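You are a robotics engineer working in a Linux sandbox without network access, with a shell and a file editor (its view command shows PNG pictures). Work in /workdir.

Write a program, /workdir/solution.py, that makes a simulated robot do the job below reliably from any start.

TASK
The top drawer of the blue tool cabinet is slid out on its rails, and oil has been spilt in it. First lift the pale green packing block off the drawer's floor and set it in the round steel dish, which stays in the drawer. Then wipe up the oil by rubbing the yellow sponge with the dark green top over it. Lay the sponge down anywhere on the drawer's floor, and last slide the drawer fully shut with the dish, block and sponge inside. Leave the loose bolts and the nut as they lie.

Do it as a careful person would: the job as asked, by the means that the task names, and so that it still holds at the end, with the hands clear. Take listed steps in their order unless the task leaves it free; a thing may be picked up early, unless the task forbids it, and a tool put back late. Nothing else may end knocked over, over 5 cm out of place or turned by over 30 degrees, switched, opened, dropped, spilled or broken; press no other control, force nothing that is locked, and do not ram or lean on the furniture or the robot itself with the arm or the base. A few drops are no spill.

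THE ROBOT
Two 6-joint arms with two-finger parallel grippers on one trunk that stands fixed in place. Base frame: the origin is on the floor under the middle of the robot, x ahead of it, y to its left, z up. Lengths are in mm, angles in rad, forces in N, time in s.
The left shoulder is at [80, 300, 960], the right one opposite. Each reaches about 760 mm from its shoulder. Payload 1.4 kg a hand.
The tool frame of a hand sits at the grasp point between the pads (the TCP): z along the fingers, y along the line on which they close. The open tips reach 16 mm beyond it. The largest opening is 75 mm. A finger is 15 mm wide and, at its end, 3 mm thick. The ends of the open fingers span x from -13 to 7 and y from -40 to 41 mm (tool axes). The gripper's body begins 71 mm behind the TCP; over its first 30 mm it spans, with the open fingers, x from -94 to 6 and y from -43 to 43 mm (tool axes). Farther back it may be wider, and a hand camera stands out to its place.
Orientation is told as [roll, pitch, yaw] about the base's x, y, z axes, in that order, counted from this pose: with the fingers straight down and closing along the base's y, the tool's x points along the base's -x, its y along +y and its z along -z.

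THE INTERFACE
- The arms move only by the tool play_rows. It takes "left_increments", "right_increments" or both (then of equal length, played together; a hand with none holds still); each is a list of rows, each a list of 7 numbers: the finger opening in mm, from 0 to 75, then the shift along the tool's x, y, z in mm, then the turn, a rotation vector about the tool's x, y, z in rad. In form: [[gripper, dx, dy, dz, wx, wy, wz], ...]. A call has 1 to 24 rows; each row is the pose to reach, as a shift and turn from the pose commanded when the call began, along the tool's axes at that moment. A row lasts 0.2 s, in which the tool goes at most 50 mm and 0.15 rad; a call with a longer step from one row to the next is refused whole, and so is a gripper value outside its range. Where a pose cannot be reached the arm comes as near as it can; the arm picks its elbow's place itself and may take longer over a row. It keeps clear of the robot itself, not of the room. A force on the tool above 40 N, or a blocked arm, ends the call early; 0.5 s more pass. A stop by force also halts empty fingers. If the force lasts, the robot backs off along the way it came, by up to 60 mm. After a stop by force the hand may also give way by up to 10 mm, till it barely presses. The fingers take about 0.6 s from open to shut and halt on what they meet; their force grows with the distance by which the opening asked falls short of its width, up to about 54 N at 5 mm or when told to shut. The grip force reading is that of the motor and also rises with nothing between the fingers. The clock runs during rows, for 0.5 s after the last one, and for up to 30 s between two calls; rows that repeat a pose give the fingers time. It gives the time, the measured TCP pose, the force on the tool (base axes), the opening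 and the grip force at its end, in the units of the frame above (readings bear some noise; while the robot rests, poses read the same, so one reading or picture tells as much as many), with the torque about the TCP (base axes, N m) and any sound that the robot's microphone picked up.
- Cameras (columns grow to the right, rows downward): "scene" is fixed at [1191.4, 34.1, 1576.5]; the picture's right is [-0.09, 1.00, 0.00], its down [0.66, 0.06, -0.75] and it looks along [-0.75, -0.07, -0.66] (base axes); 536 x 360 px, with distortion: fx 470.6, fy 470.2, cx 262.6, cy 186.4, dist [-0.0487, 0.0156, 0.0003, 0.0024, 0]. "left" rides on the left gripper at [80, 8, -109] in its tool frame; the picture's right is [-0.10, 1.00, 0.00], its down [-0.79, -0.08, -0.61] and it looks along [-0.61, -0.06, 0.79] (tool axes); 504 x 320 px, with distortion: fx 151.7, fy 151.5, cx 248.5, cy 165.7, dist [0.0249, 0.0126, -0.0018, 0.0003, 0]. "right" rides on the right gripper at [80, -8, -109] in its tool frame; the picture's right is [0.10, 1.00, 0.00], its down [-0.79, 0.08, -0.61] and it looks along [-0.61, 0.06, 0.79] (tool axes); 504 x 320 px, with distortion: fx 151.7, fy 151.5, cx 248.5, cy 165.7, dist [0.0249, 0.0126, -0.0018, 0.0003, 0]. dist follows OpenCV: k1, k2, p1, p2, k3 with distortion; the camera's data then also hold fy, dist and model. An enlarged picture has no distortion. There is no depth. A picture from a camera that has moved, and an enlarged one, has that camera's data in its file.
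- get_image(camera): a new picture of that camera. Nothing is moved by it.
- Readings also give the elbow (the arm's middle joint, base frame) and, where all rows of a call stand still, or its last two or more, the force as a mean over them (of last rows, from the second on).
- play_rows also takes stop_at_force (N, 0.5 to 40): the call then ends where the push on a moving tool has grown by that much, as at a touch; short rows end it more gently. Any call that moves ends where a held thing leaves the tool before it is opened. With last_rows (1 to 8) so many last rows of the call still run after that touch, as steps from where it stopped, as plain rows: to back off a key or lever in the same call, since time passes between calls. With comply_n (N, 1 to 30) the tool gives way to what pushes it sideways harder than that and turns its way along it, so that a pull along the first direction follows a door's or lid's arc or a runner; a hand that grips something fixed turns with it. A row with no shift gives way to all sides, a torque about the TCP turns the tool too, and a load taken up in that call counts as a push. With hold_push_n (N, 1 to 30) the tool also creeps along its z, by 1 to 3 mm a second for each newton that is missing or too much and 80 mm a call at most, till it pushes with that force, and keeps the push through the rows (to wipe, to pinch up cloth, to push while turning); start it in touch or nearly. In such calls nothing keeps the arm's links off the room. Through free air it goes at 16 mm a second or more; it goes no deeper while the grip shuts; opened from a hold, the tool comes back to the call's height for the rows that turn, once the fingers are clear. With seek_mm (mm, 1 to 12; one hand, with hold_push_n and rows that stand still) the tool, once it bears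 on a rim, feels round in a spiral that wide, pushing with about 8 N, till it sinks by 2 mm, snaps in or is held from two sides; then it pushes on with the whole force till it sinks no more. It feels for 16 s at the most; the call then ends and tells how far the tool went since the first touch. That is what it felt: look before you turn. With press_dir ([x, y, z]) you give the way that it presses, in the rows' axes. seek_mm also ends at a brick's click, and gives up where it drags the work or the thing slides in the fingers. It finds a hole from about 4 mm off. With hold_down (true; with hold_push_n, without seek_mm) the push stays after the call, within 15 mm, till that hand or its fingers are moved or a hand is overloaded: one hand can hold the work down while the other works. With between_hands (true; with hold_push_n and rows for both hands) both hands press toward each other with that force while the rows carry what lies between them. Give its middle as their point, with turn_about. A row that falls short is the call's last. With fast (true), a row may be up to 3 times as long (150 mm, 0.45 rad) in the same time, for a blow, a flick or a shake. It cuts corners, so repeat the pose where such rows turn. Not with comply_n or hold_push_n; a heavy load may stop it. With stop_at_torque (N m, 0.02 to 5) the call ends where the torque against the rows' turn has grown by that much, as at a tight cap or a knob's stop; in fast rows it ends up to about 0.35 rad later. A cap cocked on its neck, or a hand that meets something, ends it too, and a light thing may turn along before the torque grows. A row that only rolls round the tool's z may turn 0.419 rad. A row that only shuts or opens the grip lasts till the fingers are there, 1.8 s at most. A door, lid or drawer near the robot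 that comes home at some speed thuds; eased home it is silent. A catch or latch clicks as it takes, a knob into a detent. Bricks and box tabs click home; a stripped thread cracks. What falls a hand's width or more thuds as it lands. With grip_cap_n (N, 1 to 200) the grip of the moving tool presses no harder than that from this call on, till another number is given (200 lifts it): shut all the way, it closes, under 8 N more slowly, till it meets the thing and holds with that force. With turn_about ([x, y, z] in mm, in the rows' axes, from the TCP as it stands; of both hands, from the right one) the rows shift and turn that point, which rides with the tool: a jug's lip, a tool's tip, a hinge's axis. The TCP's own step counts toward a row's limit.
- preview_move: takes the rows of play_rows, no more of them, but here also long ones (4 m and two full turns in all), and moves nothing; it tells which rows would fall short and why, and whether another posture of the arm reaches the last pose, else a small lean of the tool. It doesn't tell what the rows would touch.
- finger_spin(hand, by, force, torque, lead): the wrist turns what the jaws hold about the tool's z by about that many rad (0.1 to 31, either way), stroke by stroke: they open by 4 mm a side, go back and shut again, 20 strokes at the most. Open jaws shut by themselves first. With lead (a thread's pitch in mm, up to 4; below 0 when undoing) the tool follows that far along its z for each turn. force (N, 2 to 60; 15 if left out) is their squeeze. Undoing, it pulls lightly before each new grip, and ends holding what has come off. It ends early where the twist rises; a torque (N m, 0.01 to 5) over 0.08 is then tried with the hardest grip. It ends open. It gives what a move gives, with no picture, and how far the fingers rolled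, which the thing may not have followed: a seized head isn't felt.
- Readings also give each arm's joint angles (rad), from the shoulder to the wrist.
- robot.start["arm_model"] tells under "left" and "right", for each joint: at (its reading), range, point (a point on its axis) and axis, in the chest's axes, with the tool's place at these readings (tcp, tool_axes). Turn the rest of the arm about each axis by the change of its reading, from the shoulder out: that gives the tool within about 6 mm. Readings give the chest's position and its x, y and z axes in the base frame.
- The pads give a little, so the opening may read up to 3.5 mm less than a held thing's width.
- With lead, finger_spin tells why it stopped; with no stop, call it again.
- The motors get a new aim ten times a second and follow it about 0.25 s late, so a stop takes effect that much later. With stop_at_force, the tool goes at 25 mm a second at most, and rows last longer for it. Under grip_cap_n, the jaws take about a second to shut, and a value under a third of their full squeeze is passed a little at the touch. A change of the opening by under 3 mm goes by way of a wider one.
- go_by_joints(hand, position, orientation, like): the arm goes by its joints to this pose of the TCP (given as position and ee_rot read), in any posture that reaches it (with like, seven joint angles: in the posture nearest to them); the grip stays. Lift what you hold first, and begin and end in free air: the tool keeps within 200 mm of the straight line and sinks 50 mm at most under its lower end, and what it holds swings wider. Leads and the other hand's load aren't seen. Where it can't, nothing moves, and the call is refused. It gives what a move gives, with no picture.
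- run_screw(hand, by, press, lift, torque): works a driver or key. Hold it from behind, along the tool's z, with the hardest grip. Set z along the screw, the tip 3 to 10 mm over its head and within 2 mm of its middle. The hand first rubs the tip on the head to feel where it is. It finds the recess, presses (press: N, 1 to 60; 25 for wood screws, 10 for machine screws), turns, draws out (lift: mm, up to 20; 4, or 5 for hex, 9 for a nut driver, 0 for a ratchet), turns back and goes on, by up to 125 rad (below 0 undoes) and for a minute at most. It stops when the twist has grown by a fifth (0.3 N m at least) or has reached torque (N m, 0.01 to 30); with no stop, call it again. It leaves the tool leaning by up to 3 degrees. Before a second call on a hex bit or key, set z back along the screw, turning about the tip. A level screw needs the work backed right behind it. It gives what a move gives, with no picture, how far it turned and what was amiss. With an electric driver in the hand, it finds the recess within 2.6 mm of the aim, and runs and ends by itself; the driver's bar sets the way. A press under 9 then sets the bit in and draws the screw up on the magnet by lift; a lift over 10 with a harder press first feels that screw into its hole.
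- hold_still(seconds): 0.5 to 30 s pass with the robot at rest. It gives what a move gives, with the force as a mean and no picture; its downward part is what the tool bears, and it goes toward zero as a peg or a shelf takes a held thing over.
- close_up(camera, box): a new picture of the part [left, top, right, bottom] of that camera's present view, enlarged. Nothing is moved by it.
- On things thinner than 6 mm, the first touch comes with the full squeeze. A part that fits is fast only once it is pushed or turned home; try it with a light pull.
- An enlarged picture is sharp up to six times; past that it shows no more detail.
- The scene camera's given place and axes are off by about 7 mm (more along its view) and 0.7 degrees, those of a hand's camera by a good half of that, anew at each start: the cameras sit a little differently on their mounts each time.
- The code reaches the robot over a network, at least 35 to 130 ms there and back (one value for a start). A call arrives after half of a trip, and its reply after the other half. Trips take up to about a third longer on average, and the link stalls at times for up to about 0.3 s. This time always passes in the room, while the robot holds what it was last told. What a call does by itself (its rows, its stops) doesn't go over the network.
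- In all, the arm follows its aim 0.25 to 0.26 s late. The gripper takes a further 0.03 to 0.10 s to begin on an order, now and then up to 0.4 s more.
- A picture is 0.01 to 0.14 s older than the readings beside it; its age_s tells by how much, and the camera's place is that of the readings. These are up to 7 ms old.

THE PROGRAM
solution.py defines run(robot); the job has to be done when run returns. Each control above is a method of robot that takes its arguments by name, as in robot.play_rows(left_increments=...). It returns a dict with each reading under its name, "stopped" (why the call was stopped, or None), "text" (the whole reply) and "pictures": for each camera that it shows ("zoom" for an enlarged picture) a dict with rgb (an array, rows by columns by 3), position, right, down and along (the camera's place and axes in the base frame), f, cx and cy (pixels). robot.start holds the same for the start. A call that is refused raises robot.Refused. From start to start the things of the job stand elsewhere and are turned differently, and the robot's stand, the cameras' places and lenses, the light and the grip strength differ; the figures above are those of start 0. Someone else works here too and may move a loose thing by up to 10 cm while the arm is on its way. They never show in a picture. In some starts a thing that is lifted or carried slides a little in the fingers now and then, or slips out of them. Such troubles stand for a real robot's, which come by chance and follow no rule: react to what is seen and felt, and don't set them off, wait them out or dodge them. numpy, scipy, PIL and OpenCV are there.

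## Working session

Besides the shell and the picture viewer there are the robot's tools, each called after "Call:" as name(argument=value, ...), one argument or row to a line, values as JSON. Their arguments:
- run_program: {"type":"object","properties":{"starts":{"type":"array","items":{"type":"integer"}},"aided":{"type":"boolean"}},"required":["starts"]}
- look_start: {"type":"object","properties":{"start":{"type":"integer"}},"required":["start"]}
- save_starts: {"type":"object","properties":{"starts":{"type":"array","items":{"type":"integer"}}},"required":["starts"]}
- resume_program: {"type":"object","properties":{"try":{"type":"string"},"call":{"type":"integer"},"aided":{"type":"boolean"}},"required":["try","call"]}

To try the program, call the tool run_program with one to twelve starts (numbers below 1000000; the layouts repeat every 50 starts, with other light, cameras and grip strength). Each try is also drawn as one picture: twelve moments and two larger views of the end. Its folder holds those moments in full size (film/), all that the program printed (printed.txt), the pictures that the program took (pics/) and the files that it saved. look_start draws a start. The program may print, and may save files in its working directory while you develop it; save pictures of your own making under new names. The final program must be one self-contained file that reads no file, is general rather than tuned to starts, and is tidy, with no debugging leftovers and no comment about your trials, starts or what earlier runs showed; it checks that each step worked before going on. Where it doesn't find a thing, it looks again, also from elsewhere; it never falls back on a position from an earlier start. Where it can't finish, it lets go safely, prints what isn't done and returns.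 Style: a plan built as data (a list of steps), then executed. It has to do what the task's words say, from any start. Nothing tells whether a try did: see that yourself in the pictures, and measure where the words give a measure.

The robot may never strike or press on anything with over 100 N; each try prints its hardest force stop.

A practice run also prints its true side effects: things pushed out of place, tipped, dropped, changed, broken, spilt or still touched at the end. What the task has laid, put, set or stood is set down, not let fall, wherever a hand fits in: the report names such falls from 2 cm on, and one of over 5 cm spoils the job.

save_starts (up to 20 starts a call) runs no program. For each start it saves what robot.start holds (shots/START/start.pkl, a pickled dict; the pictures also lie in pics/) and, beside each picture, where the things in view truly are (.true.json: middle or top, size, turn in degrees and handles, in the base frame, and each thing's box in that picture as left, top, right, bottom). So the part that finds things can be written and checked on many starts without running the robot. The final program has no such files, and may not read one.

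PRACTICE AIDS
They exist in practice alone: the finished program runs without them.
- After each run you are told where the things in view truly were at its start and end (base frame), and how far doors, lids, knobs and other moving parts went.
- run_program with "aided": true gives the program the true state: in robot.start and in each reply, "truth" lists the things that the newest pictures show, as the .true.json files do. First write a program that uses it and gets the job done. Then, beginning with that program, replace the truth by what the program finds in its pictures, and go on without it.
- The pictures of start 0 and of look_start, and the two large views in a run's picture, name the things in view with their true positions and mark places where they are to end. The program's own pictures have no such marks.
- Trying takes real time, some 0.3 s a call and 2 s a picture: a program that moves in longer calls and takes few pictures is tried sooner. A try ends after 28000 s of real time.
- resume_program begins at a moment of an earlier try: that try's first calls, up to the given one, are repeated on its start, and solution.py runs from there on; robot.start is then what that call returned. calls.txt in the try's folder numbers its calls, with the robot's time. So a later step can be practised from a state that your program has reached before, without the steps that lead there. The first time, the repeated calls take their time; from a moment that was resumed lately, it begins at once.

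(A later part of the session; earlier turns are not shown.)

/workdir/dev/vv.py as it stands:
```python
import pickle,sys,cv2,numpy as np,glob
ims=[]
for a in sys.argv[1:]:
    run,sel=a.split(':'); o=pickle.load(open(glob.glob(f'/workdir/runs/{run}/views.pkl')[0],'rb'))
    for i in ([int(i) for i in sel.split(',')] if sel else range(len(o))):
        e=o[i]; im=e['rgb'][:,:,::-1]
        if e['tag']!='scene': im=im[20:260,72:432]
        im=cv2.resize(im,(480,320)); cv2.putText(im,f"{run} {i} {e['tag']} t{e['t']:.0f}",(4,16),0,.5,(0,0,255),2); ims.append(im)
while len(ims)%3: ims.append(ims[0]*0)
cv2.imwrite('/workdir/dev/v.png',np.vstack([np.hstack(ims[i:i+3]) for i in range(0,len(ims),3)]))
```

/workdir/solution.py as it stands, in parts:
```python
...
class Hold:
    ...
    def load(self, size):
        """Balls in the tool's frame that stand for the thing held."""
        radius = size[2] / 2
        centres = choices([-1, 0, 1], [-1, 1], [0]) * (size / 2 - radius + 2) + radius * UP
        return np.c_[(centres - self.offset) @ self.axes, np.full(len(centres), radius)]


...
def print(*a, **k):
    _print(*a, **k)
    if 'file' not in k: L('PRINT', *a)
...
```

View /workdir/runs/027_start0/film.png

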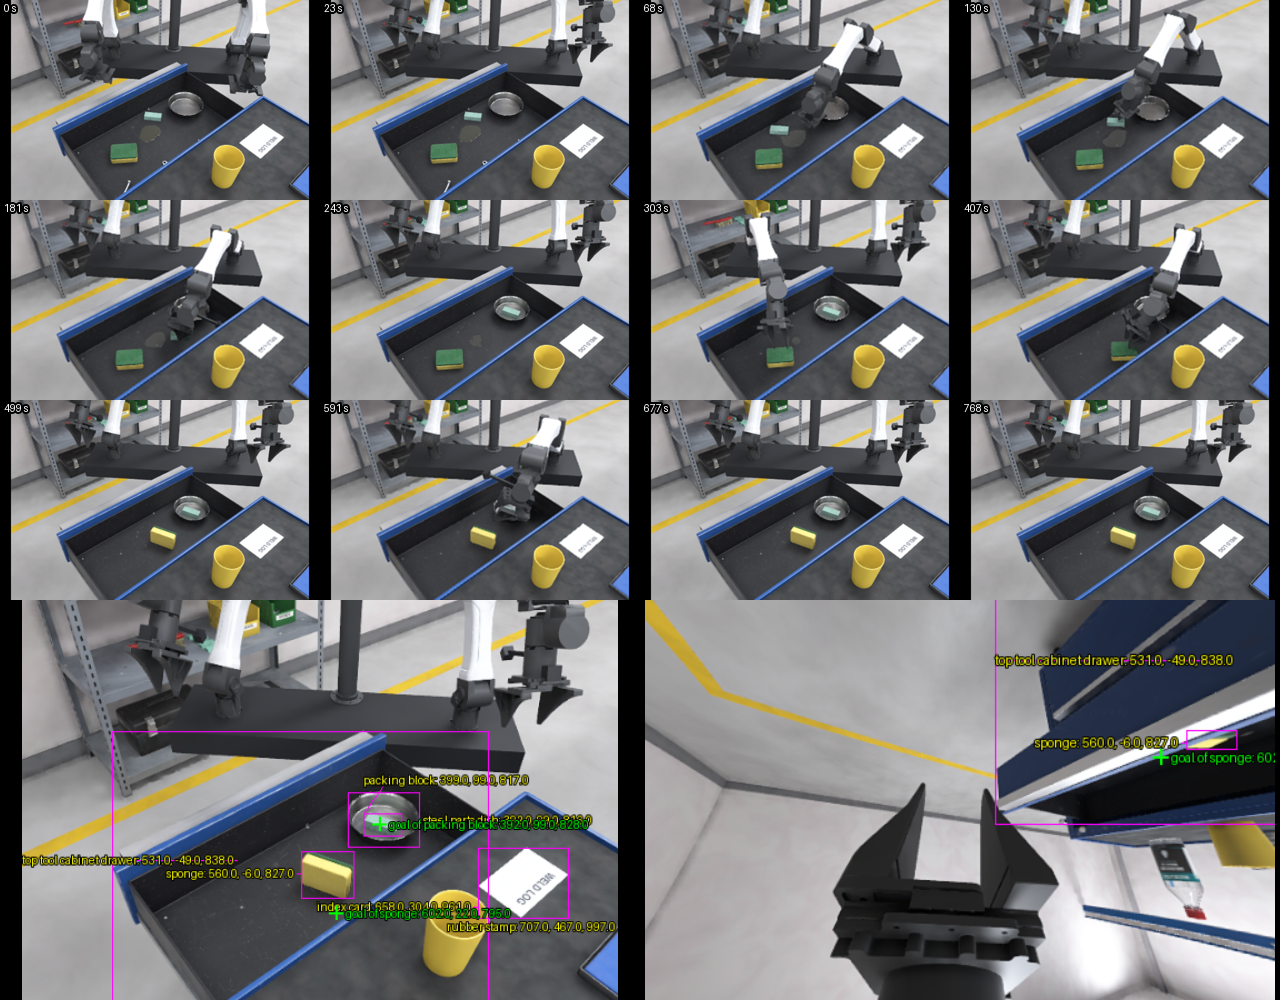

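```bash
cd /workdir/runs; cat > ../dev/lg.sh <<'E'
# usage: lg.sh run t0 t1 [pattern-to-drop]
awk -v a=$2 -v b=$3 '{t=substr($1,2)+0; if(t>=a&&t<=b)print}' /workdir/runs/$1/log.txt | grep -v -E "view [0-9]+ scene|find dish${4:+|$4}" | sed -e "s/{'grip_cap_n': \([0-9]*\)}/g\1/; s/, /,/g; s/  */ /g; s/play //; s/stopped in row/row/; s/the commanded pose.*//" | cut -c1-150
E
sh ../dev/lg.sh 027_start0 24 104 register; echo ...; sh ../dev/lg.sh 027_start0 336 470 register
```

```text
[44] l 22 [118,-61,87] err [0,-2,2] w 45.1 F [-9,6,-2] 
[44] view 6 left
[44] find block ([151,-46,0],42,-13.0)
[46] l 5 [147,-68,63] err [3,-1,1] w 45.1 F [-4,3,-1] 
[47] l 3 [144,-66,52] err [0,2,3] w 45.1 F [5,-3,2] 
[48] l 1 [144,-69,47] err [0,-1,-3] w 45.1 F [3,-2,2] 
[49] l 1 [144,-69,47] err [0,-2,-2] w 45.1 F [-5,4,-1] 
[50] l 1 [143,-68,50] err [-1,0,0] w 45.1 F [-4,3,-1] 
[50] view 7 left
[50] find block None
[52] l 6 g200 [143,-66,52] err [0,2,2] w 0.0 F [-2,1,0] 
[53] l 3 [144,-68,38] err [0,0,0] w 0.0 F [1,-1,2] 
[55] l 7 push [144,-67,21] err [0,1,-17] w 0.0 F [-1,1,2] 
[57] l 7 push [143,-66,8] err [-1,1,-12] w 0.0 F [6,-5,4] 
[59] l 7 push [143,-66,8] err [0,0,0] w 0.0 F [4,-2,5] 
[61] l 8 push [144,-66,8] err [1,0,0] w 0.0 F [4,-3,7] 
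[66] l 22 push [92,-76,6] err [28,22,-1] w 0.0 F [4,-8,6] 
[68] l 9 push [60,-88,6] err [-3,10,0] w 0.0 F [4,-7,5] 
[70] l 5 push [35,-103,5] err [-9,-5,-2] w 0.0 F [-6,-2,6] 
[71] l 3 push [35,-103,5] err [-9,-5,0] w 0.0 F [-5,0,6] 
[73] l 7 push [32,-100,2] err [8,-22,-2] w 0.0 F [-9,2,8] 
[75] l 6 push [31,-99,2] err [7,-21,0] w 0.0 F [1,-1,10] 
[77] l 8 [18,-88,16] err [-13,11,-36] w 0.0 F [-7,3,-2] 
[79] l 6 [27,-100,53] err [-4,-1,1] w 0.0 F [-1,0,-1] 
[83] l 20 [-51,-475,226] err [2,2,3] w 0.0 F [3,1,5] 
[83] slid 34.5
[83] find block ([119,24,0],46,-0.0)
[83] find sponge ([26,142,0],55,-0.0)
[83] oil 1704 ([10,-52],[94,54]) []
[83] grasps block 4.9s 370
[83] hold 0.2s left [16,0,17] tilt 49 roll 0 ease -1.0
[83] route 2.8s [[119,24],[129,-6],[109,-56],[89,-76],[39,-96],[19,-96],[-1,-76]]
[83] drag 4.1s left [13,-2,32] tilt 38 roll -22 ease 9.2
[83] goals [[119,-13],[99,-63],[79,-83],[29,-103],[9,-103],[-11,-83]]
[103] l 25 [92,4,78] err [-8,-4,1] w 44.4 F [-8,6,-1] 
[104] l 2 [99,12,79] err [-1,4,2] w 44.4 F [-11,8,-1] 
...
[336] r 26 [477,39,247] err [0,-1,2] w 29.7 F [-1,2,-1] 
[336] slid 35.5
[336] find block ([63,-208,0],25,-0.0)
[336] find block ([54,-197,0],25,-0.0)
[336] find sponge ([-7,62,0],61,-0.0)
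[336] oil 1718 ([6,-52],[94,54]) []
[336] oil 1718 ([6,-52],[94,54]) []
[336] grasps sponge 2.6s 12
[336] hold 0.0s left [7,1,27] tilt 44 roll 7 ease -105.9
[336] route 0.5s [[-7,62],[-7,-28]]
[336] drag 4.6s right [-2,6,34] tilt 45 roll 1 ease 15.0
[336] goals [[-1,-30]]
[352] r 26 [-17,56,87] err [1,-4,3] w 44.6 F [-6,-3,1] 
[353] r 2 [-18,59,81] err [0,-1,-3] w 44.6 F [-2,-1,1] 
[353] view 25 right
[353] find sponge ([-6,64,0],63,-1.9)
[354] r 3 [0,57,56] err [1,-3,-15] w 44.6 F [12,7,-2] 
[356] r 4 [0,61,69] err [0,0,-2] w 44.6 F [1,1,-2] 
[356] r 2 [-2,61,68] err [-2,0,9] w 44.6 F [8,4,0] 
[358] r 2 [-1,61,65] err [-1,0,6] w 44.6 F [0,1,0] 
[358] r 2 [-1,62,65] err [-1,1,6] w 44.6 F [-1,0,2] 
[360] r 2 [0,61,57] err [1,1,-2] w 44.6 F [-4,0,0] 
[360] view 26 right
[360] find sponge ([-5,62,0],63,1.6)
[362] r 6 g200 [-2,60,57] err [0,0,-1] w 29.7 F [-6,-2,1] 
[363] r 2 [-2,61,54] err [-1,0,3] w 29.7 F [0,1,2] 
[365] r 7 push [-6,63,45] err [-4,2,-9] w 29.7 F [-1,0,3] 
[367] r 7 push [-10,64,43] err [-4,1,-2] w 29.7 F [-1,-1,4] 
[369] r 8 push [-14,66,39] err [-5,2,-3] w 29.7 F [-1,-1,5] 
[376] r 25 push [-28,17,42] err [-28,46,3] w 29.7 F [3,1,0] the right arm stopped: row 1 (right hand): the arm was blocked; 
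[376] PRINT Trying to wipe up the oil and lay the sponge down: the right arm stopped: row 1 (right hand): the arm was blocked; 
[378] r 8 [-20,13,70] err [8,-3,-22] w 29.7 F [0,0,-2] 
[379] r 4 [-29,15,92] err [0,-2,0] w 29.7 F [4,3,-2] 
[386] r 27 [475,38,247] err [1,0,3] w 29.7 F [3,1,3] 
[386] slid 35.5
[386] find block ([63,-209,0],25,-0.0)
[386] find block ([54,-197,0],24,-0.0)
[386] find sponge ([-24,22,0],54,-0.0)
[386] oil 1718 ([6,-52],[94,54]) []
[386] oil 1718 ([6,-52],[94,54]) []
[386] grasps sponge 2.4s 12
[386] hold 0.0s left [23,1,28] tilt 38 roll 7 ease -75.8
[386] route 0.5s [[-24,22],[-4,-8],[-4,-28],[6,-48]]
[386] drag 4.3s left [11,3,35] tilt 51 roll 7 ease 14.9
[386] goals [[-7,-19],[-7,-39],[3,-59]]
[401] l 26 [-28,7,85] err [0,-5,0] w 45.3 F [-6,2,0] 
[401] l 1 [-28,14,88] err [-1,3,2] w 45.3 F [-8,3,2] 
[401] view 28 left
[401] find sponge ([-21,17,0],54,-3.8)
[403] l 3 [-26,11,59] err [1,-1,-14] w 45.3 F [14,-5,0] 
[404] l 3 [-27,12,71] err [1,1,-2] w 45.3 F [6,-1,-1] 
[405] l 3 [-27,11,65] err [0,0,4] w 45.3 F [0,1,0] 
[406] l 1 [-27,10,63] err [0,-1,3] w 45.3 F [-4,1,0] 
[407] l 1 [-27,11,64] err [0,0,3] w 45.3 F [-1,0,-1] 
[408] l 1 [-27,11,63] err [0,0,3] w 45.3 F [-5,1,0] 
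[408] view 29 left
[408] find sponge ([-24,22,0],55,1.2)
[410] l 6 g200 [-27,11,65] err [0,0,0] w 30.1 F [-5,2,0] 
[411] l 3 [-28,15,58] err [-1,3,6] w 30.1 F [-5,2,1] 
[412] l 2 [-28,13,54] err [-1,2,2] w 30.1 F [-3,1,1] 
[413] l 1 [-26,9,50] err [1,-2,-3] w 30.1 F [-4,2,0] 
[413] l 1 [-27,9,51] err [0,-2,-2] w 30.1 F [-3,1,0] 
[414] l 1 [-27,11,52] err [0,0,0] w 30.1 F [-12,5,0] 
[416] l 7 push [-29,15,44] err [-2,4,-8] w 30.1 F [-2,1,3] 
[418] l 7 push [-29,17,42] err [-1,2,-2] w 30.1 F [1,0,4] 
[420] l 8 push [-29,21,39] err [0,3,-3] w 30.1 F [-1,1,6] 
[423] l 12 push [-22,8,35] err [-15,27,-4] w 30.1 F [7,-2,6] 
[426] l 8 push [-11,-8,32] err [-4,11,-4] w 30.1 F [9,-3,6] 
[428] l 8 push [-8,-47,22] err [0,-9,-10] w 29.7 F [-2,3,8] 
[429] l 3 push [-7,-46,23] err [0,-7,0] w 29.7 F [-3,4,10] 
[430] l 5 push [4,-58,13] err [2,0,-10] w 29.2 F [5,1,6] 
[433] l 8 [21,-85,14] err [16,-27,-49] w 29.7 F [-2,2,-1] 
[435] l 9 [10,-66,53] err [5,-8,-10] w 29.7 F [1,0,-2] 
[436] l 2 [5,-60,61] err [1,-1,-2] w 29.7 F [1,-2,-3] 
[441] l 21 [-50,-468,223] err [-6,2,0] w 29.7 F [3,0,3] 
[441] slid 34.5
[441] find block ([63,-209,0],25,-0.0)
[441] find block ([54,-197,0],25,-0.0)
[441] find sponge None
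[441] plan_survey 0.4s [35,-33,90] tilt 24 roll -9 ease 45.0
[446] l 17 [33,-36,89] err [-2,-3,-1] w 75.0 F [-11,4,-1] 
[446] view 31 left
[448] l 8 [32,-36,140] err [-1,0,1] w 75.0 F [-9,4,-3] 
[453] l 21 [-42,-467,220] err [3,3,-3] w 75.0 F [4,2,5] 
[453] find sponge None
[453] plan_survey 0.4s [18,-181,103] tilt 12 roll -3 ease 45.0
[457] l 11 [13,-185,105] err [-5,-3,2] w 75.0 F [-8,3,-2] 
[457] view 32 left
[459] l 8 [4,-168,147] err [-8,16,-7] w 75.0 F [-7,2,-3] 
[460] l 3 [7,-173,142] err [-6,12,-12] w 75.0 F [-9,2,-5] 
[461] l 3 [8,-174,142] err [-5,11,-12] w 75.0 F [3,-1,-2] 
[464] l 15 [-36,-480,247] err [9,-10,24] w 75.0 F [2,1,4] 
[464] find sponge ([23,-2,0],26,0.2)
[464] plan_survey 0.4s [18,-37,93] tilt 21 roll -10 ease 45.0
[469] l 17 [13,-41,99] err [-6,-4,5] w 75.0 F [-12,4,-1] 
[469] view 33 left
```

```bash
cd /workdir/runs; echo == 39; sh ../dev/lg.sh 027_start39 195 300 "register|find block" | tail -42; echo == 26; sh ../dev/lg.sh 027_start26 0 900 "register|view| [lr] [0-9] \[|find sponge|play [lr] [0-9] +\[" | head -90
```

```text
== 39
[224] l 8 [42,-170,146] err [0,-1,-1] w 75.0 F [-8,3,-2] 
[228] l 16 [-57,-470,231] err [2,2,1] w 75.0 F [2,-2,4] 
[228] find sponge ([90,108,0],-10,-0.8)
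[228] oil 1635 ([39,-50],[131,52]) [[167,116,36]]
[228] grasps sponge 2.5s 76
[228] hold 0.0s right [-14,-1,28] tilt 33 roll 7 ease -62.4
[228] route 1.6s [[90,108],[80,108],[70,98],[10,-42]]
[228] drag 4.2s right [-8,1,37] tilt 37 roll 12 ease 15.0
[228] goals [[88,106],[78,96],[18,-44]]
[242] r 20 [83,109,94] err [2,3,5] w 45.4 F [0,-1,0] 
[243] r 2 [81,107,90] err [0,1,2] w 45.4 F [-6,-2,0] 
[243] view 21 right
[243] find sponge ([98,116,0],-3,-7.7)
[244] r 4 [94,105,68] err [-5,-1,-8] w 45.4 F [0,2,-1] 
[245] r 2 [98,107,74] err [-1,1,-2] w 45.4 F [6,2,-2] 
[246] r 3 [100,107,67] err [1,0,3] w 45.4 F [1,2,0] 
[247] r 1 [100,106,67] err [1,0,3] w 45.4 F [-1,0,0] 
[248] r 1 [99,106,67] err [1,0,3] w 45.4 F [-2,1,1] 
[249] r 1 [98,108,67] err [0,1,3] w 45.4 F [-2,0,1] 
[249] r 1 [97,108,68] err [-2,1,4] w 45.4 F [4,2,3] 
[249] view 22 right
[249] find sponge None
[256] r 6 g200 [98,107,65] err [1,-1,-3] w 30.4 F [-4,-1,0] 
[257] r 3 [95,109,63] err [-4,2,8] w 30.4 F [1,0,3] 
[258] r 2 [95,109,59] err [-4,2,4] w 30.4 F [3,2,3] 
[259] r 2 [99,108,56] err [0,1,1] w 30.4 F [-5,-1,2] 
[261] r 7 push [98,108,54] err [0,0,-2] w 30.4 F [-2,1,5] 
[263] r 8 push [94,110,50] err [-5,2,-4] w 30.4 F [0,1,7] 
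[264] r 2 push [88,109,48] err [0,4,-2] w 30.4 F [-4,-3,5] 
[266] r 5 push [80,97,40] err [2,1,-8] w 30.4 F [-5,-3,6] 
[275] r 39 push [31,-23,4] err [12,21,-36] w 30.6 F [-4,-8,8] 
[277] r 7 push [22,-38,6] err [4,7,2] w 30.7 F [0,-6,8] 
[279] r 8 [25,-72,19] err [4,-35,-36] w 30.4 F [4,3,0] 
[281] r 8 [25,-44,41] err [3,-6,-15] w 30.4 F [-1,0,-2] 
[282] r 3 [21,-37,58] err [-1,1,2] w 30.4 F [-6,-4,-1] 
[288] r 23 [466,44,214] err [-2,2,5] w 30.4 F [2,1,3] 
[288] slid 1.0
[288] find sponge None
[288] plan_survey 0.4s [80,-43,91] tilt 20 roll -4 ease 45.0
[296] r 29 [85,-48,93] err [4,-4,2] w 74.8 F [-8,-7,-2] 
[296] view 24 right
[298] r 8 [84,-49,142] err [0,-2,-1] w 74.8 F [-5,-6,-3] 
== 26
[9] l 12 [452,-252,428] err [2,1,0] w 0.0 F [2,0,2] 
[13] l 13 [526,-106,232] err [-2,0,-3] w 74.6 F [-4,0,-4] 
[13] mount left [0.0,-0.5,0.0]
[18] r 10 [12,412,239] err [2,0,4] w 74.9 F [2,1,3] 
[21] r 12 [-134,335,431] err [2,1,1] w 0.0 F [2,-1,4] 
[25] r 13 [7,412,236] err [-4,0,0] w 74.6 F [0,0,0] 
[25] mount right [2.4,8.3,1.2]
[25] slid 0.0
[25] find block ([156,-70,0],36,-0.0)
[25] slid 0.0
[25] find block ([156,-70,0],37,-0.0)
[25] oil 1719 ([47,-54],[131,52]) [[-87,-118,8],[-86,-75,25],[-67,58,10],[-71,234,22]]
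[25] grasps block 6.4s 38
[25] hold 0.0s left [-12,0,18] tilt 32 roll 0 ease -70.3
[25] route 1.8s [[156,-70],[146,-70],[66,-110],[46,-100],[26,-80]]
[25] drag 5.0s right [1,-11,30] tilt 53 roll 25 ease 15.0
[25] goals [[139,-61],[59,-101],[39,-91],[19,-71]]
[47] r 24 [125,-49,86] err [1,4,-1] w 44.7 F [-6,-5,0] 
[48] find block ([172,-60,0],30,-8.9)
[53] find block ([156,-72,0],33,2.3)
[56] find block ([154,-65,0],34,-1.8)
[60] find block ([155,-71,0],33,0.6)
[63] r 6 g200 [151,-59,54] err [0,0,2] w 0.0 F [4,1,-2] 
[67] r 7 push [148,-69,28] err [-1,-7,-8] w 0.0 F [-1,0,4] 
[69] r 7 push [147,-74,28] err [-1,-5,0] w 0.0 F [0,0,5] 
[72] r 8 push [146,-80,27] err [-1,-6,-1] w 0.0 F [-1,-1,5] 
[73] r 5 push [142,-73,27] err [3,-11,-1] w 0.0 F [0,1,4] 
[74] r 3 push [141,-67,26] err [2,-6,0] w 0.0 F [3,2,6] 
[80] r 23 push [91,-70,9] err [32,31,-17] w 0.0 F [-11,-3,8] 
[82] r 12 push [40,-96,11] err [-19,6,1] w 0.0 F [0,-1,8] 
[85] r 9 push [20,-90,9] err [1,-19,-2] w 0.0 F [7,7,6] 
[86] r 5 push [11,-81,9] err [-8,-10,0] w 0.0 F [7,6,2] 
[98] r 24 [-2,400,231] err [-1,-3,3] w 0.0 F [3,1,4] 
[98] slid 18.0
[98] find block ([132,-74,0],38,-0.0)
[98] oil 1749 ([23,-54],[113,52]) [[-105,-118,7],[-103,-75,25],[-85,58,9],[-90,234,21]]
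[98] grasps block 7.1s 30
[98] hold 0.0s left [-2,0,18] tilt 40 roll 0 ease -72.7
[98] route 1.7s [[132,-74],[72,-104],[42,-104],[22,-94],[-8,-64],[-28,-24],[-28,16],[-18,36],[12,66],[22,66]]
[98] drag 5.9s right [1,9,31] tilt 45 roll 21 ease 14.9
[98] goals [[67,-96],[37,-96],[17,-86],[-13,-56],[-33,-16],[-33,24],[-23,44],[7,74],[17,74]]
[119] r 24 [108,-58,72] err [-2,8,-5] w 44.7 F [-8,-4,-1] 
[120] find block ([138,-73,0],30,-2.7)
[128] find block ([128,-80,0],34,6.0)
[130] find block ([124,-68,0],57,-1.5)
[130] PRINT Trying to set the packing block in the dish: the block is no longer where it was
[139] r 24 [-7,405,235] err [-3,-4,4] w 44.7 F [3,0,4] 
[139] slid 18.0
[139] find block ([132,-74,0],37,-0.0)
[139] oil 1749 ([23,-54],[113,52]) [[-105,-118,7],[-103,-75,25],[-85,58,9],[-90,234,21]]
[139] grasps block 6.1s 32
[139] hold 0.0s left [-2,0,18] tilt 40 roll 0 ease -73.4
[139] route 1.4s [[132,-74],[62,-104],[42,-104],[12,-84],[12,-74]]
[139] drag 5.5s right [-2,9,31] tilt 50 roll 8 ease 15.0
[139] goals [[54,-97],[34,-97],[4,-77],[4,-67]]
[159] r 24 [104,-59,68] err [-3,8,-3] w 44.7 F [-5,-3,0] 
[160] find block ([132,-66,0],34,-3.8)
[166] find block ([132,-77,0],32,3.1)
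[168] find block ([131,-74,0],30,-0.0)
[170] r 6 g200 [126,-67,45] err [1,0,0] w 0.0 F [-3,-2,0] 
[174] r 7 push [125,-75,31] err [-1,-9,-3] w 0.0 F [0,-1,4] 
[177] r 8 push [124,-83,30] err [-1,-8,-1] w 0.0 F [0,0,5] 
[181] r 18 push [82,-92,13] err [28,6,-17] w 0.0 F [-12,-3,7] 
[183] r 8 push [58,-97,13] err [3,0,0] w 0.0 F [-8,-1,8] 
[185] r 6 push [33,-99,12] err [-1,-1,0] w 0.0 F [-9,-1,6] 
[187] r 9 push [5,-93,12] err [1,-15,-1] w 0.0 F [4,6,4] 
[189] r 4 push [-1,-87,11] err [-6,-10,0] w 0.0 F [6,6,3] 
[191] r 6 push [-9,-72,10] err [-13,-4,-1] w 0.0 F [4,5,5] 
[192] r 4 push [-8,-69,10] err [-12,-2,0] w 0.0 F [5,5,6] 
[204] r 24 [-7,402,233] err [-3,-2,3] w 0.0 F [3,0,3] 
[204] slid 40.5
[204] find block ([118,-66,0],34,-0.0)
[204] oil 1749 ([0,-54],[90,52]) [[-126,-77,23],[-108,58,9],[-112,235,19]]
[204] grasps block 6.7s 2
[204] hold 0.0s left [6,0,17] tilt 43 roll 0 ease -102.9
[204] route 0.2s [[118,-66],[108,-66],[38,-106],[28,-106],[-22,-76],[-52,-16],[-52,24],[-22,64],[8,74]]
[204] drag 5.6s right [-5,8,31] tilt 45 roll 16 ease 5.3
[204] goals [[99,-63],[29,-103],[27,-103],[-31,-73],[-61,-13],[-61,27],[-58,32]]
[223] r 23 [79,-46,72] err [-4,8,-3] w 45.2 F [-10,-5,0] 
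[224] find block ([121,-65,0],29,-5.4)
[228] find block ([118,-68,0],30,3.6)
[230] r 6 g200 [109,-61,54] err [0,0,0] w 0.0 F [1,-1,2] 
[234] r 7 push [108,-67,30] err [0,-4,-8] w 0.0 F [-1,0,3] 
[236] r 7 push [106,-73,29] err [-1,-7,-1] w 0.0 F [-1,0,3] 
[238] r 8 push [105,-81,29] err [-1,-7,0] w 0.0 F [2,2,6] 
[240] r 5 push [102,-71,28] err [3,-9,-1] w 0.0 F [-2,-1,4] 
[241] r 3 push [100,-69,28] err [1,-6,0] w 0.0 F [2,2,5] 
[245] r 20 push [33,-96,26] err [5,7,-2] w 0.0 F [-8,-2,7] 
[246] r 3 push [27,-102,26] err [-2,1,0] w 0.0 F [-8,-4,8] 
[250] r 17 push [-35,-81,25] err [-4,-8,-1] w 0.0 F [2,2,8] 
```

```bash
cd /workdir/dev; cat e14.py; grep -n -E "view (9|10) " ../runs/027_start26/log.txt; sh lg.sh 027_start26 47 82 "register"|head -40; python vv.py 027_start26:8,9,10
```

```text
def run(robot):
    job = Job(robot); job.get_ready(); site = job.site; site.look(); d = site.drawer
    def T():
        t = {t['name']: t for t in robot.get_image(camera=job.hand.side)['truth']}.get('sponge'); return np.array(t['centre']) @ d.axes if t else np.full(3, -999.)
    def press(opening, push, mode, more):
        site.locate('sponge'); s = site.things['sponge']
        def holds(x):
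            h = Hold.over('sponge', x[:, :3], x[:, 3:5], opening); h.offset[:, 2] += 16; return h
        def rate(hand, x):
            h = holds(x); ob = site.obstacles('sponge')
            e = np.min([comfort(hand, ob, *h.at(c, s.axes), opening) for c in [s.centre] + [d.world([*m, FLOOR]) for m in more]], 0)
            return e - strain(x[:, 1:], [0.5, 0.3 if opening < 5 else 0.1, 8, 4]), e
        span = np.array([np.pi, 1.0, 0.7, 18, 6]); hand, x, e = best_of(job.hands, rate, -span, span); hold = holds(x).first(); hold.opening = OPEN
        pos, rot = job.reach('sponge', hand, hold, e); hand.opening = opening; out = []
        hand.line(pos + 14 * UP, rot, step=5); hand.touch_down()
        for _ in range(2): hand.play([hand.pos] * 8, push=push)
        z = hand.pos[2] - 2; rel = T() - hand.pos @ d.axes; z0 = round(z - pos[2] + 22)
        try:
          for m in more:
            p, r = hold.at(d.world([*m, FLOOR]), s.axes)
            if mode == 'f': p[2] = hand.pos[2]; hand.line(p, r, step=4, push=push)
            else: p[2] = z; hand.line(p, r, step=5)
            out.append(' '.join(map(str, R((T() - hand.pos @ d.axes - rel)[:2]) + [round(hand.pos[2] - pos[2] + 22), f'e{np.linalg.norm((hand.pos - p)[:2]):.0f}'])))
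        except Setback as e: out.append(str(e)[20:60])
        job.stand_back(); print(opening, push, mode, hand.side[0], ang(rot), z0, out)
    loop = [(50, 100), (100, 100), (100, 160), (50, 160), (60, 110)]
    for a in [(30., 6, 'p', [(60, 130)]), (0., 6, 'p', loop), (0., 6, 'f', loop), (30., 6, 'f', loop), (0., 12, 'p', loop), (30., 12, 'p', loop), (14., 12, 'f', loop)]:
        try: press(*a)
        except Setback as e: print(str(e)[:60]); job.stand_back()
55:[60]  view 9 right
74:[98]  view 10 scene
[47] r 24 [125,-49,86] err [1,4,-1] w 44.7 F [-6,-5,0] 
[48] r 1 [123,-54,87] err [0,-1,0] w 44.7 F [-6,-3,0] 
[48] view 6 right
[48] find block ([172,-60,0],30,-8.9)
[50] r 6 [152,-62,56] err [2,-1,-8] w 44.7 F [6,2,-1] 
[51] r 2 [151,-60,62] err [1,1,-2] w 44.7 F [6,3,-2] 
[52] r 3 [150,-63,62] err [0,-2,11] w 44.7 F [1,0,1] 
[53] r 3 [150,-60,54] err [0,0,3] w 44.7 F [-4,-3,1] 
[53] view 7 right
[53] find block ([156,-72,0],33,2.3)
[55] r 2 [152,-60,51] err [2,1,-1] w 44.7 F [-4,-2,1] 
[56] r 1 [148,-62,51] err [-2,-1,-1] w 44.7 F [-5,-2,0] 
[56] r 1 [149,-61,51] err [-1,0,-1] w 44.7 F [-2,-1,1] 
[56] view 8 right
[56] find block ([154,-65,0],34,-1.8)
[58] r 2 [151,-62,47] err [1,-1,-4] w 44.7 F [6,4,-2] 
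[58] r 1 [150,-60,47] err [0,1,-5] w 44.7 F [4,4,-1] 
[59] r 2 [149,-60,50] err [0,1,-1] w 44.7 F [2,2,-1] 
[60] r 1 [150,-60,51] err [0,1,-1] w 44.7 F [2,1,-3] 
[60] view 9 right
[60] find block ([155,-71,0],33,0.6)
[63] r 6 g200 [151,-59,54] err [0,0,2] w 0.0 F [4,1,-2] 
[64] r 4 [149,-63,49] err [-1,-2,14] w 0.0 F [-1,0,2] 
[65] r 3 [149,-62,37] err [-1,-1,1] w 0.0 F [0,0,2] 
[67] r 7 push [148,-69,28] err [-1,-7,-8] w 0.0 F [-1,0,4] 
[69] r 7 push [147,-74,28] err [-1,-5,0] w 0.0 F [0,0,5] 
[72] r 8 push [146,-80,27] err [-1,-6,-1] w 0.0 F [-1,-1,5] 
[73] r 5 push [142,-73,27] err [3,-11,-1] w 0.0 F [0,1,4] 
[74] r 3 push [141,-67,26] err [2,-6,0] w 0.0 F [3,2,6] 
[80] r 23 push [91,-70,9] err [32,31,-17] w 0.0 F [-11,-3,8] 
[82] r 12 push [40,-96,11] err [-19,6,1] w 0.0 F [0,-1,8] 
```

View /workdir/dev/v.png

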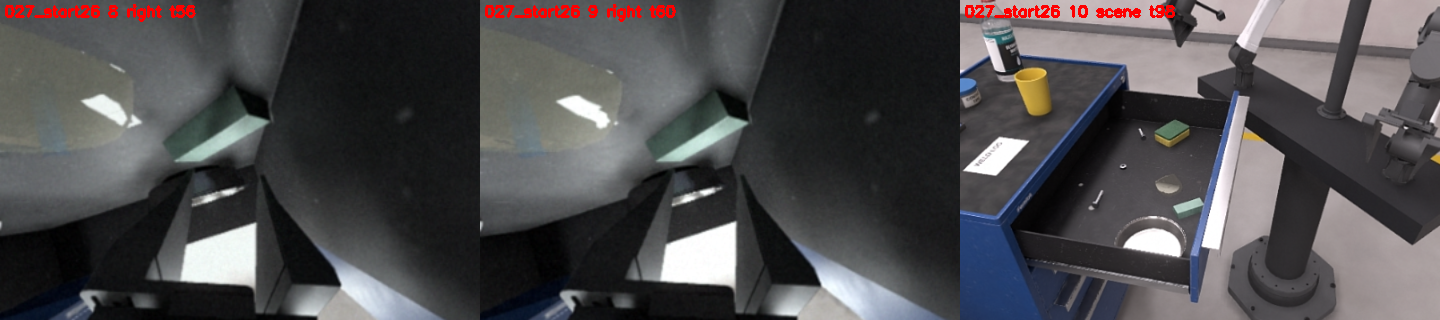

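```bash
cd /workdir/runs; echo == 39; sh ../dev/lg.sh 027_start39 150 212 "register|find block|view" | tail -26; echo == 12; sh ../dev/lg.sh 027_start12 170 420 "register|view|find block" | grep -v -E "^\[[0-9]+\] [lr] [123] \[" | head -64; ls 027_start39/film
```

```text
== 39
[157] r 2 [119,198,69] err [1,-2,-6] w 45.0 F [2,0,-1] 
[158] r 2 [118,200,68] err [0,0,5] w 45.0 F [-1,1,-1] 
[159] r 2 [117,199,66] err [-1,-1,3] w 45.0 F [-4,-1,-2] 
[160] r 1 [117,199,63] err [-1,0,0] w 45.0 F [7,2,0] 
[160] find sponge ([125,203,0],11,0.0)
[161] r 2 [118,198,57] err [0,-1,-5] w 45.0 F [8,2,0] 
[162] r 2 [119,199,62] err [1,0,-1] w 45.0 F [3,1,0] 
[162] find sponge ([120,205,0],10,0.7)
[164] r 6 g200 [119,197,63] err [0,0,0] w 30.0 F [2,0,-1] 
[165] r 2 [117,200,61] err [-1,1,6] w 30.0 F [-4,-2,0] 
[166] r 2 [118,199,60] err [0,0,6] w 30.0 F [-2,0,0] 
[167] r 2 [118,200,57] err [0,0,2] w 30.0 F [-8,-2,-1] 
[169] r 7 push [115,202,42] err [-3,3,-15] w 30.0 F [2,1,2] 
[171] r 7 push [114,203,38] err [-1,1,-4] w 30.0 F [3,1,4] 
[173] r 8 push [112,204,34] err [-2,1,-4] w 30.0 F [8,2,7] 
[187] r 59 push [18,29,11] err [0,39,-23] w 30.1 F [-2,-8,8] 
[189] r 10 push [9,-6,12] err [-9,5,1] w 30.0 F [2,-5,7] 
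[192] r 8 [22,-42,24] err [13,-36,-39] w 30.0 F [-6,-7,-1] 
[194] r 8 [9,-13,48] err [0,-7,-15] w 30.0 F [11,9,1] 
[195] r 3 [10,-8,55] err [1,-2,-7] w 30.0 F [-8,-6,-2] 
[200] r 24 [477,50,221] err [2,1,4] w 30.0 F [2,2,3] 
[200] slid 1.0
[200] find sponge None
[200] plan_survey 0.5s [78,-44,90] tilt 21 roll -4 ease 45.0
[209] r 30 [80,-45,96] err [1,-1,5] w 74.4 F [-8,-9,-3] 
[212] r 8 [79,-45,144] err [-1,0,-2] w 74.4 F [-5,-6,-3] 
== 12
[170] find sponge ([42,238,0],-69,-1.9)
[173] find sponge ([38,243,0],-69,2.2)
[177] find sponge ([37,240,0],-69,-1.1)
[179] r 6 g200 [38,243,63] err [1,0,0] w 30.0 F [1,1,-2] 
[183] r 7 push [34,241,47] err [-3,-1,-12] w 30.0 F [-1,0,3] 
[185] r 7 push [33,242,44] err [-2,1,-3] w 30.0 F [-4,-2,5] 
[188] r 8 push [32,242,42] err [-1,0,-2] w 30.0 F [-3,-1,7] 
[190] r 10 push [33,226,41] err [-4,23,-2] w 30.0 F [-5,-7,6] 
[192] r 6 push [33,208,40] err [-4,5,0] w 30.0 F [2,-3,7] 
[195] r 13 push [50,157,40] err [-7,-6,0] w 30.0 F [-6,-8,6] 
[196] r 3 push [52,157,39] err [-5,-6,-1] w 30.0 F [6,0,7] 
[199] r 8 [72,148,50] err [20,-9,-39] w 30.0 F [-7,-5,0] 
[201] r 7 [57,154,75] err [5,-4,-14] w 30.0 F [-6,-5,-2] 
[208] r 27 [331,449,239] err [1,1,5] w 30.0 F [2,-1,3] 
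[208] slid 0.0
[208] find sponge ([72,153,0],-63,-0.0)
[208] oil 2058 ([33,-56],[133,56]) [[-77,-101,29],[-63,45,10],[-50,192,9],[-66,219,17]]
[208] grasps sponge 3.3s 78
[208] hold 0.1s left [7,1,28] tilt 38 roll 7 ease 15.0
[220] l 25 [79,146,90] err [2,-2,2] w 74.9 F [-6,4,1] 
[220] find sponge ([80,155,0],-65,-8.1)
[224] find sponge ([73,153,0],-65,1.4)
[226] l 6 [77,148,35] err [1,0,0] w 74.9 F [1,-1,1] 
[231] l 6 g8 [75,149,28] err [-1,1,0] w 49.2 F [-2,0,2] 
[235] plan_wipe 5 [52,46,28] [116,-62,28] tilt 38 roll 7 ease 15.0
[238] l 11 [51,50,48] err [-2,4,4] w 46.2 F [11,-4,0] 
[240] l 4 [51,47,39] err [-2,0,9] w 46.2 F [1,0,2] 
[242] l 7 push [49,48,25] err [-2,1,-14] w 46.2 F [-10,4,2] 
[244] l 7 push [48,49,23] err [-1,1,-2] w 46.2 F [-2,0,5] 
[248] l 15 [45,-50,20] err [-7,18,-3] w 46.2 F [1,-3,2] 
[254] l 11 [70,54,54] err [2,1,10] w 46.2 F [0,1,0] 
[257] l 4 [67,54,34] err [-2,1,4] w 46.2 F [-3,2,1] 
[259] l 7 push [65,54,25] err [-2,1,-8] w 46.2 F [-2,1,3] 
[261] l 7 push [64,55,23] err [-1,1,-2] w 46.2 F [-1,2,5] 
[265] l 17 [61,-59,21] err [-7,16,-2] w 46.2 F [6,-2,3] 
[271] l 12 [84,54,58] err [0,1,14] w 46.2 F [-11,4,-2] 
[276] l 7 push [80,55,25] err [-1,1,-10] w 46.2 F [0,1,3] 
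[278] l 7 push [80,55,23] err [0,0,-1] w 46.2 F [-1,1,5] 
[282] l 17 [79,-60,21] err [-5,16,-2] w 46.2 F [-1,-3,2] 
[288] l 12 [95,54,59] err [-5,1,16] w 46.2 F [4,-2,0] 
[290] l 4 [97,54,47] err [-3,1,4] w 46.2 F [-4,1,2] 
[291] l 4 [101,53,30] err [1,0,0] w 46.2 F [1,-1,1] 
[293] l 7 push [100,54,24] err [-1,1,-5] w 46.2 F [-1,3,4] 
[297] l 17 [95,-61,21] err [-5,14,-3] w 46.2 F [1,-4,2] 
[303] l 11 [116,46,56] err [0,0,13] w 46.2 F [-7,4,0] 
[306] l 4 [113,49,33] err [-3,2,4] w 46.2 F [-1,2,2] 
[308] l 7 push [111,50,25] err [-1,1,-8] w 46.2 F [0,1,4] 
[310] l 7 push [110,50,22] err [-1,1,-2] w 46.2 F [-1,1,5] 
[314] l 16 [109,-57,21] err [-7,14,-1] w 46.2 F [4,-3,3] 
[320] l 11 [99,54,57] err [-1,2,14] w 46.2 F [-7,3,0] 
[323] l 4 [99,53,33] err [-1,0,3] w 46.2 F [-3,1,2] 
[325] l 7 push [98,55,25] err [-2,2,-8] w 46.2 F [-1,2,5] 
[327] l 7 push [97,55,22] err [-1,0,-2] w 46.2 F [0,1,6] 
[331] l 17 [93,-60,21] err [-7,16,-2] w 46.2 F [3,-4,2] 
[337] l 11 [83,54,56] err [-1,1,13] w 46.2 F [-9,4,-2] 
[341] l 7 push [80,54,25] err [-1,1,-8] w 46.2 F [0,2,3] 
[343] l 7 push [80,55,23] err [-1,1,-2] w 46.2 F [-1,0,5] 
[348] l 17 [77,-59,21] err [-7,16,-2] w 46.2 F [4,-3,2] 
[354] l 12 [66,54,59] err [-2,1,16] w 46.2 F [-7,2,0] 
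[355] l 4 [66,54,46] err [-2,2,3] w 46.2 F [3,0,0] 
[357] l 4 [67,53,33] err [-1,1,4] w 46.2 F [-1,1,1] 
[359] l 7 push [66,54,25] err [-2,1,-8] w 46.2 F [0,0,4] 
[361] l 7 push [65,54,23] err [-1,1,-3] w 46.2 F [0,0,4] 
[365] l 17 [62,-59,20] err [-6,17,-2] w 46.2 F [-1,-2,3] 
00_0s.png
01_23s.png
02_66s.png
03_115s.png
04_154s.png
05_211s.png
06_288s.png
07_376s.png
08_464s.png
09_553s.png
10_630s.png
11_684s.png
```

```bash
cd /workdir/runs; sh ../dev/lg.sh 027_start12 366 415 "register|view|find block" | cut -c1-110; cd ../dev; python - <<'E'
import cv2,glob,numpy as np
a=[cv2.imread(f) for f in sorted(glob.glob('/workdir/runs/027_start39/film/*'))[4:8]]
b=[cv2.imread(f) for f in sorted(glob.glob('/workdir/runs/027_start12/film/*'))[7:11]]
r=lambda im:cv2.resize(im[int(im.shape[0]*.2):, int(im.shape[1]*.1):int(im.shape[1]*.9)],(360,240))
cv2.imwrite('v.png',np.vstack([np.hstack([r(i) for i in a]),np.hstack([r(i) for i in b])]))
E
ls ../runs/027_start12/film
```

```text
[366] l 3 [69,-69,25] err [7,-10,-15] w 46.2 F [0,-1,-2] 
[367] l 3 [69,-67,30] err [7,-8,-11] w 46.2 F [0,0,-3] 
[368] l 3 [60,-62,42] err [-2,-3,1] w 46.2 F [5,0,-1] 
[371] l 11 [50,49,58] err [-2,3,15] w 46.2 F [-12,5,-1] 
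[373] l 4 [51,47,48] err [-2,1,4] w 46.2 F [-3,2,1] 
[374] l 4 [53,46,29] err [1,0,0] w 46.2 F [1,0,1] 
[376] l 7 push [51,47,25] err [-1,1,-4] w 46.2 F [-1,1,3] 
[380] l 15 [47,-54,22] err [-5,14,-3] w 46.2 F [5,-3,1] 
[381] l 3 [55,-61,26] err [8,-7,-15] w 46.2 F [1,0,-2] 
[382] l 3 [51,-61,36] err [4,-7,-6] w 46.2 F [-2,0,-1] 
[383] l 2 [46,-55,43] err [-2,-2,1] w 46.2 F [12,-2,-2] 
[383] plan_aside 1.1s [4,-72,28] tilt 38 roll 7 ease 15.0
[386] l 6 [5,-67,55] err [1,5,13] w 46.2 F [-12,1,1] 
[387] l 3 [1,-72,47] err [-4,0,6] w 46.2 F [1,0,1] 
[388] l 2 [4,-71,40] err [-1,0,-1] w 46.2 F [-4,0,1] 
[389] l 2 [5,-73,32] err [1,-1,0] w 46.2 F [-3,1,2] 
[391] l 7 push [3,-72,25] err [-2,0,-7] w 46.2 F [-1,0,4] 
[393] l 7 push [3,-72,23] err [-1,1,-2] w 46.2 F [-3,1,4] 
[396] l 6 g200 [2,-71,25] err [-1,1,2] w 74.9 F [3,0,1] 
[398] l 8 [9,-73,41] err [7,-2,-34] w 74.9 F [0,-1,-3] 
[400] l 5 [2,-71,74] err [0,0,-1] w 74.9 F [5,-1,-2] 
[404] l 20 [321,-290,233] err [-1,0,4] w 74.9 F [3,1,2] 
[404] slid 1.0
[404] find sponge ([-27,-132,0],-54,-0.0)
[404] oil 0 0 [[-63,45,10],[-60,209,29]]
[404] slid 1.0
[404] find sponge ([-29,-132,0],-52,-0.0)
[404] plan_push 1.2s [271,-86,120] tilt 73 roll -0 ease 20.0
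[412] l 14 [316,-87,120] err [1,-1,1] w 0.0 F [0,0,3] 
[413] l 13 [306,-87,120] err [50,0,0] w 0.0 F [0,-1,1] 
[415] l 6 [269,-88,117] err [3,-2,-3] w 0.0 F [-6,3,0] 
00_0s.png
01_19s.png
02_48s.png
03_71s.png
04_92s.png
05_123s.png
06_149s.png
07_199s.png
08_248s.png
09_308s.png
10_404s.png
11_447s.png
```

View /workdir/dev/v.png

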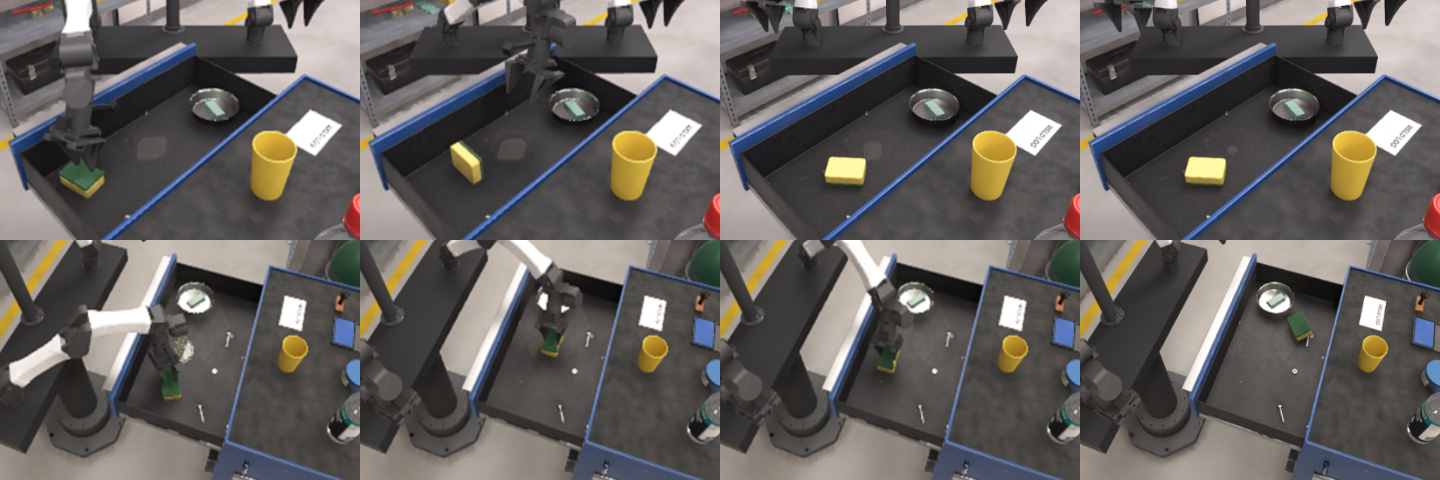

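```bash
cd /workdir/runs; grep -n -E " (39[0-9]|40[0-4])\.[0-9]" 027_start12/calls.txt | cut -c1-260 | head; head -5 027_start12/calls.txt | cut -c1-200; ls 027_start12
```

```text
205:205 391.3 s play_rows
206:206 393.3 s play_rows
207:207 395.8 s play_rows
208:208 398.0 s play_rows
209:209 399.6 s play_rows
210:210 404.2 s play_rows
211:211 404.4 s get_image
1 0.1 s get_image
2 3.5 s play_rows
3 6.7 s play_rows
4 9.9 s play_rows
5 10.0 s get_image
calls.txt
film
film.png
log.txt
moves.pkl
pics
printed.txt
solution.py
views.pkl
```

```bash
cd /workdir/dev; python - <<'E'
import pickle,numpy as np
m=pickle.load(open('/workdir/runs/027_start12/moves.pkl','rb'))
i=max(k for k,x in enumerate(m) if len(x['P'])==20 and x['side']=='left')
pickle.dump(m[i-3:i+1],open('/workdir/dev/mv.pkl','wb'))
for x in m[i-3:i+1]: print(len(x['P']),x['before'][0].round(),x['P'][[0,len(x['P'])//4,len(x['P'])//2,-1]].round().tolist())
rows=[]
from scipy.spatial.transform import Rotation
for x in m[i-3:i+1]:
    p,r=x['before']; Rr=np.broadcast_to(r if x['R'] is None else x['R'],(len(x['P']),3,3))
    rows.append(np.c_[np.full(len(Rr),75.),(x['P']-p)@r,Rotation.from_matrix(r.T@Rr).as_rotvec()].round(5).tolist())
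open('/workdir/solution.py','w').write('import numpy as np\nROWS=%r\n'%rows+'''
from PIL import Image
def run(robot):
    def T(k):
        r=robot.get_image(camera='left'); Image.fromarray(r['pictures']['left']['rgb']).save(f'x{k}.png')
        r=robot.get_image(camera='scene'); t={t['name']:t for t in r['truth']}.get('sponge'); print(k,t and (np.round(t['centre']).tolist(),np.round(t['corners']).astype(int).tolist()))
    T(0)
    for k,rows in enumerate(ROWS):
        if k==3: rows=rows[:7]
        r=robot.play_rows(left_increments=rows,**({'grip_cap_n':200} if k==0 else {})); print(r['left_position']); T(k+1)
''')
E
```

```text
5 [706. 162. 936.] [[694.0, 162.0, 936.0], [682.0, 162.0, 936.0], [670.0, 162.0, 936.0], [646.0, 161.0, 936.0]]
8 [664. 171. 910.] [[664.0, 171.0, 916.0], [664.0, 171.0, 929.0], [664.0, 171.0, 941.0], [664.0, 171.0, 960.0]]
2 [662. 172. 953.] [[663.0, 172.0, 957.0], [663.0, 172.0, 957.0], [664.0, 171.0, 960.0], [664.0, 171.0, 960.0]]
20 [664. 171. 959.] [[655.0, 191.0, 968.0], [586.0, 280.0, 1001.0], [487.0, 341.0, 1022.0], [278.0, 367.0, 1031.0]]
```

Call:
resume_program(
  try="027_start12",
  call=206,
  aided=true,
)

```text
start 12: the program ran to its end; ended at 401 s after 14 calls; force stops 0; side effects: none; picture: runs/028_start12/film.png
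truly, at the start (base frame, mm): packing block middle [461.0, 141.0, 803.0], turned 148.0 degrees; steel parts dish middle [513.0, 303.0, 816.0], turned -109.0 degrees; sponge middle [569.0, -152.0, 811.0]; top tool cabinet drawer inside top [606.0, 90.0, 795.0], turned -90.0 degrees; top tool cabinet drawer middle [505.0, 90.0, 838.0], slid to 375.0 (shut 0.0, open 375.0); bolt middle [682.0, 180.0, 803.0], turned -86.0 degrees; nut middle [669.0, 41.0, 799.0], turned -70.0 degrees; bolt middle [667.0, -125.0, 803.0], turned -61.0 degrees; index card middle [880.0, 250.0, 961.0], turned -90.0 degrees
truly, at the end (base frame, mm): packing block middle [518.0, 304.0, 817.0], turned -124.0 degrees; steel parts dish middle [514.0, 303.0, 816.0], turned -109.0 degrees; sponge middle [601.0, 150.0, 811.0]; top tool cabinet drawer inside top [607.0, 90.0, 795.0], turned -90.0 degrees; top tool cabinet drawer middle [506.0, 90.0, 838.0], slid to 374.4 (shut 0.0, open 375.0); bolt middle [683.0, 179.0, 803.0], turned -86.0 degrees; nut middle [669.0, 41.0, 799.0], turned -70.0 degrees; index card middle [880.0, 250.0, 961.0], turned -90.0 degrees; bolt middle [668.0, -125.0, 803.0], turned -61.0 degrees; plastic cup middle [890.0, 50.0, 1010.0], turned -90.0 degrees; second tool cabinet drawer middle [880.0, 90.0, 687.0], slid to 0.0 (shut 0.0, open 375.0)
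truly, parts that move: top tool cabinet drawer slides from 0 (shut) to 375 (open) mm: 375 at the start, 374.4 to 375 on the way, 374.4 at the end; second tool cabinet drawer slides from 0 (shut) to 375 (open) mm: 0 at the start, 0 to 0 on the way, 0 at the end; third tool cabinet drawer slides from 0 (shut) to 375 (open) mm: 0 at the start, 0 to 0 on the way, 0 at the end
0 ([601.0, 150.0, 811.0], [[644, 118, 811], [615, 201, 798], [557, 180, 798], [586, 98, 798]])
[581.2, 199.3, 834.3]
1 ([601.0, 150.0, 811.0], [[644, 117, 824], [614, 202, 798], [558, 182, 824], [587, 98, 811]])
[585.1, 173.1, 873.0]
2 ([601.0, 150.0, 811.0], [[644, 117, 824], [614, 202, 798], [558, 182, 824], [587, 98, 811]])
[584.8, 168.7, 876.1]
3 ([601.0, 150.0, 811.0], [[644, 117, 824], [614, 202, 798], [558, 182, 824], [587, 98, 811]])
[627.1, 180.1, 925.0]
4 ([601.0, 150.0, 811.0], [[644, 117, 824], [614, 202, 798], [558, 182, 824], [587, 98, 811]])
```

```bash
cd /workdir/dev; cat > rp.py <<'E'
import pickle,numpy as np,re,sys
from scipy.spatial.transform import Rotation
m=pickle.load(open('/workdir/runs/027_start12/moves.pkl','rb'))
i=[k for k,x in enumerate(m) if len(x['P'])==20 and x['side']=='left'][-2]
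rows=[]
for x in m[i-3:i+1]:
    print(len(x['P']),x['before'][0].round(),x['P'][[0,len(x['P'])//4,len(x['P'])//2,-1]].round().tolist())
    p,r=x['before']; Rr=np.broadcast_to(r if x['R'] is None else x['R'],(len(x['P']),3,3))
    rows.append(np.c_[np.full(len(Rr),75.),(x['P']-p)@r,Rotation.from_matrix(r.T@Rr).as_rotvec()].round(5).tolist())
open('/workdir/solution.py','w').write('import numpy as np\nROWS=%r\n'%rows+'''
from PIL import Image
def run(robot):
    def T(k):
        r=robot.get_image(camera='left'); Image.fromarray(r['pictures']['left']['rgb']).save(f'x{k}.png')
        r=robot.get_image(camera='scene'); t={t['name']:t for t in r['truth']}.get('sponge'); print(k,t and np.round(t['centre']).tolist())
    for k,rows in enumerate(ROWS):
        r=robot.play_rows(left_increments=rows,**({'grip_cap_n':200} if k==0 else {})); T(k+1)
''')
E
python rp.py
```

```text
6 [599. 151. 825.] [[599.0, 151.0, 825.0], [599.0, 151.0, 825.0], [599.0, 151.0, 825.0], [599.0, 151.0, 825.0]]
8 [600. 151. 827.] [[600.0, 151.0, 833.0], [600.0, 151.0, 846.0], [600.0, 151.0, 858.0], [600.0, 151.0, 877.0]]
5 [593. 152. 843.] [[594.0, 152.0, 850.0], [596.0, 152.0, 857.0], [597.0, 151.0, 864.0], [600.0, 151.0, 877.0]]
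20 [600. 151. 876.] [[593.0, 167.0, 891.0], [542.0, 241.0, 957.0], [463.0, 304.0, 1007.0], [278.0, 367.0, 1031.0]]
```

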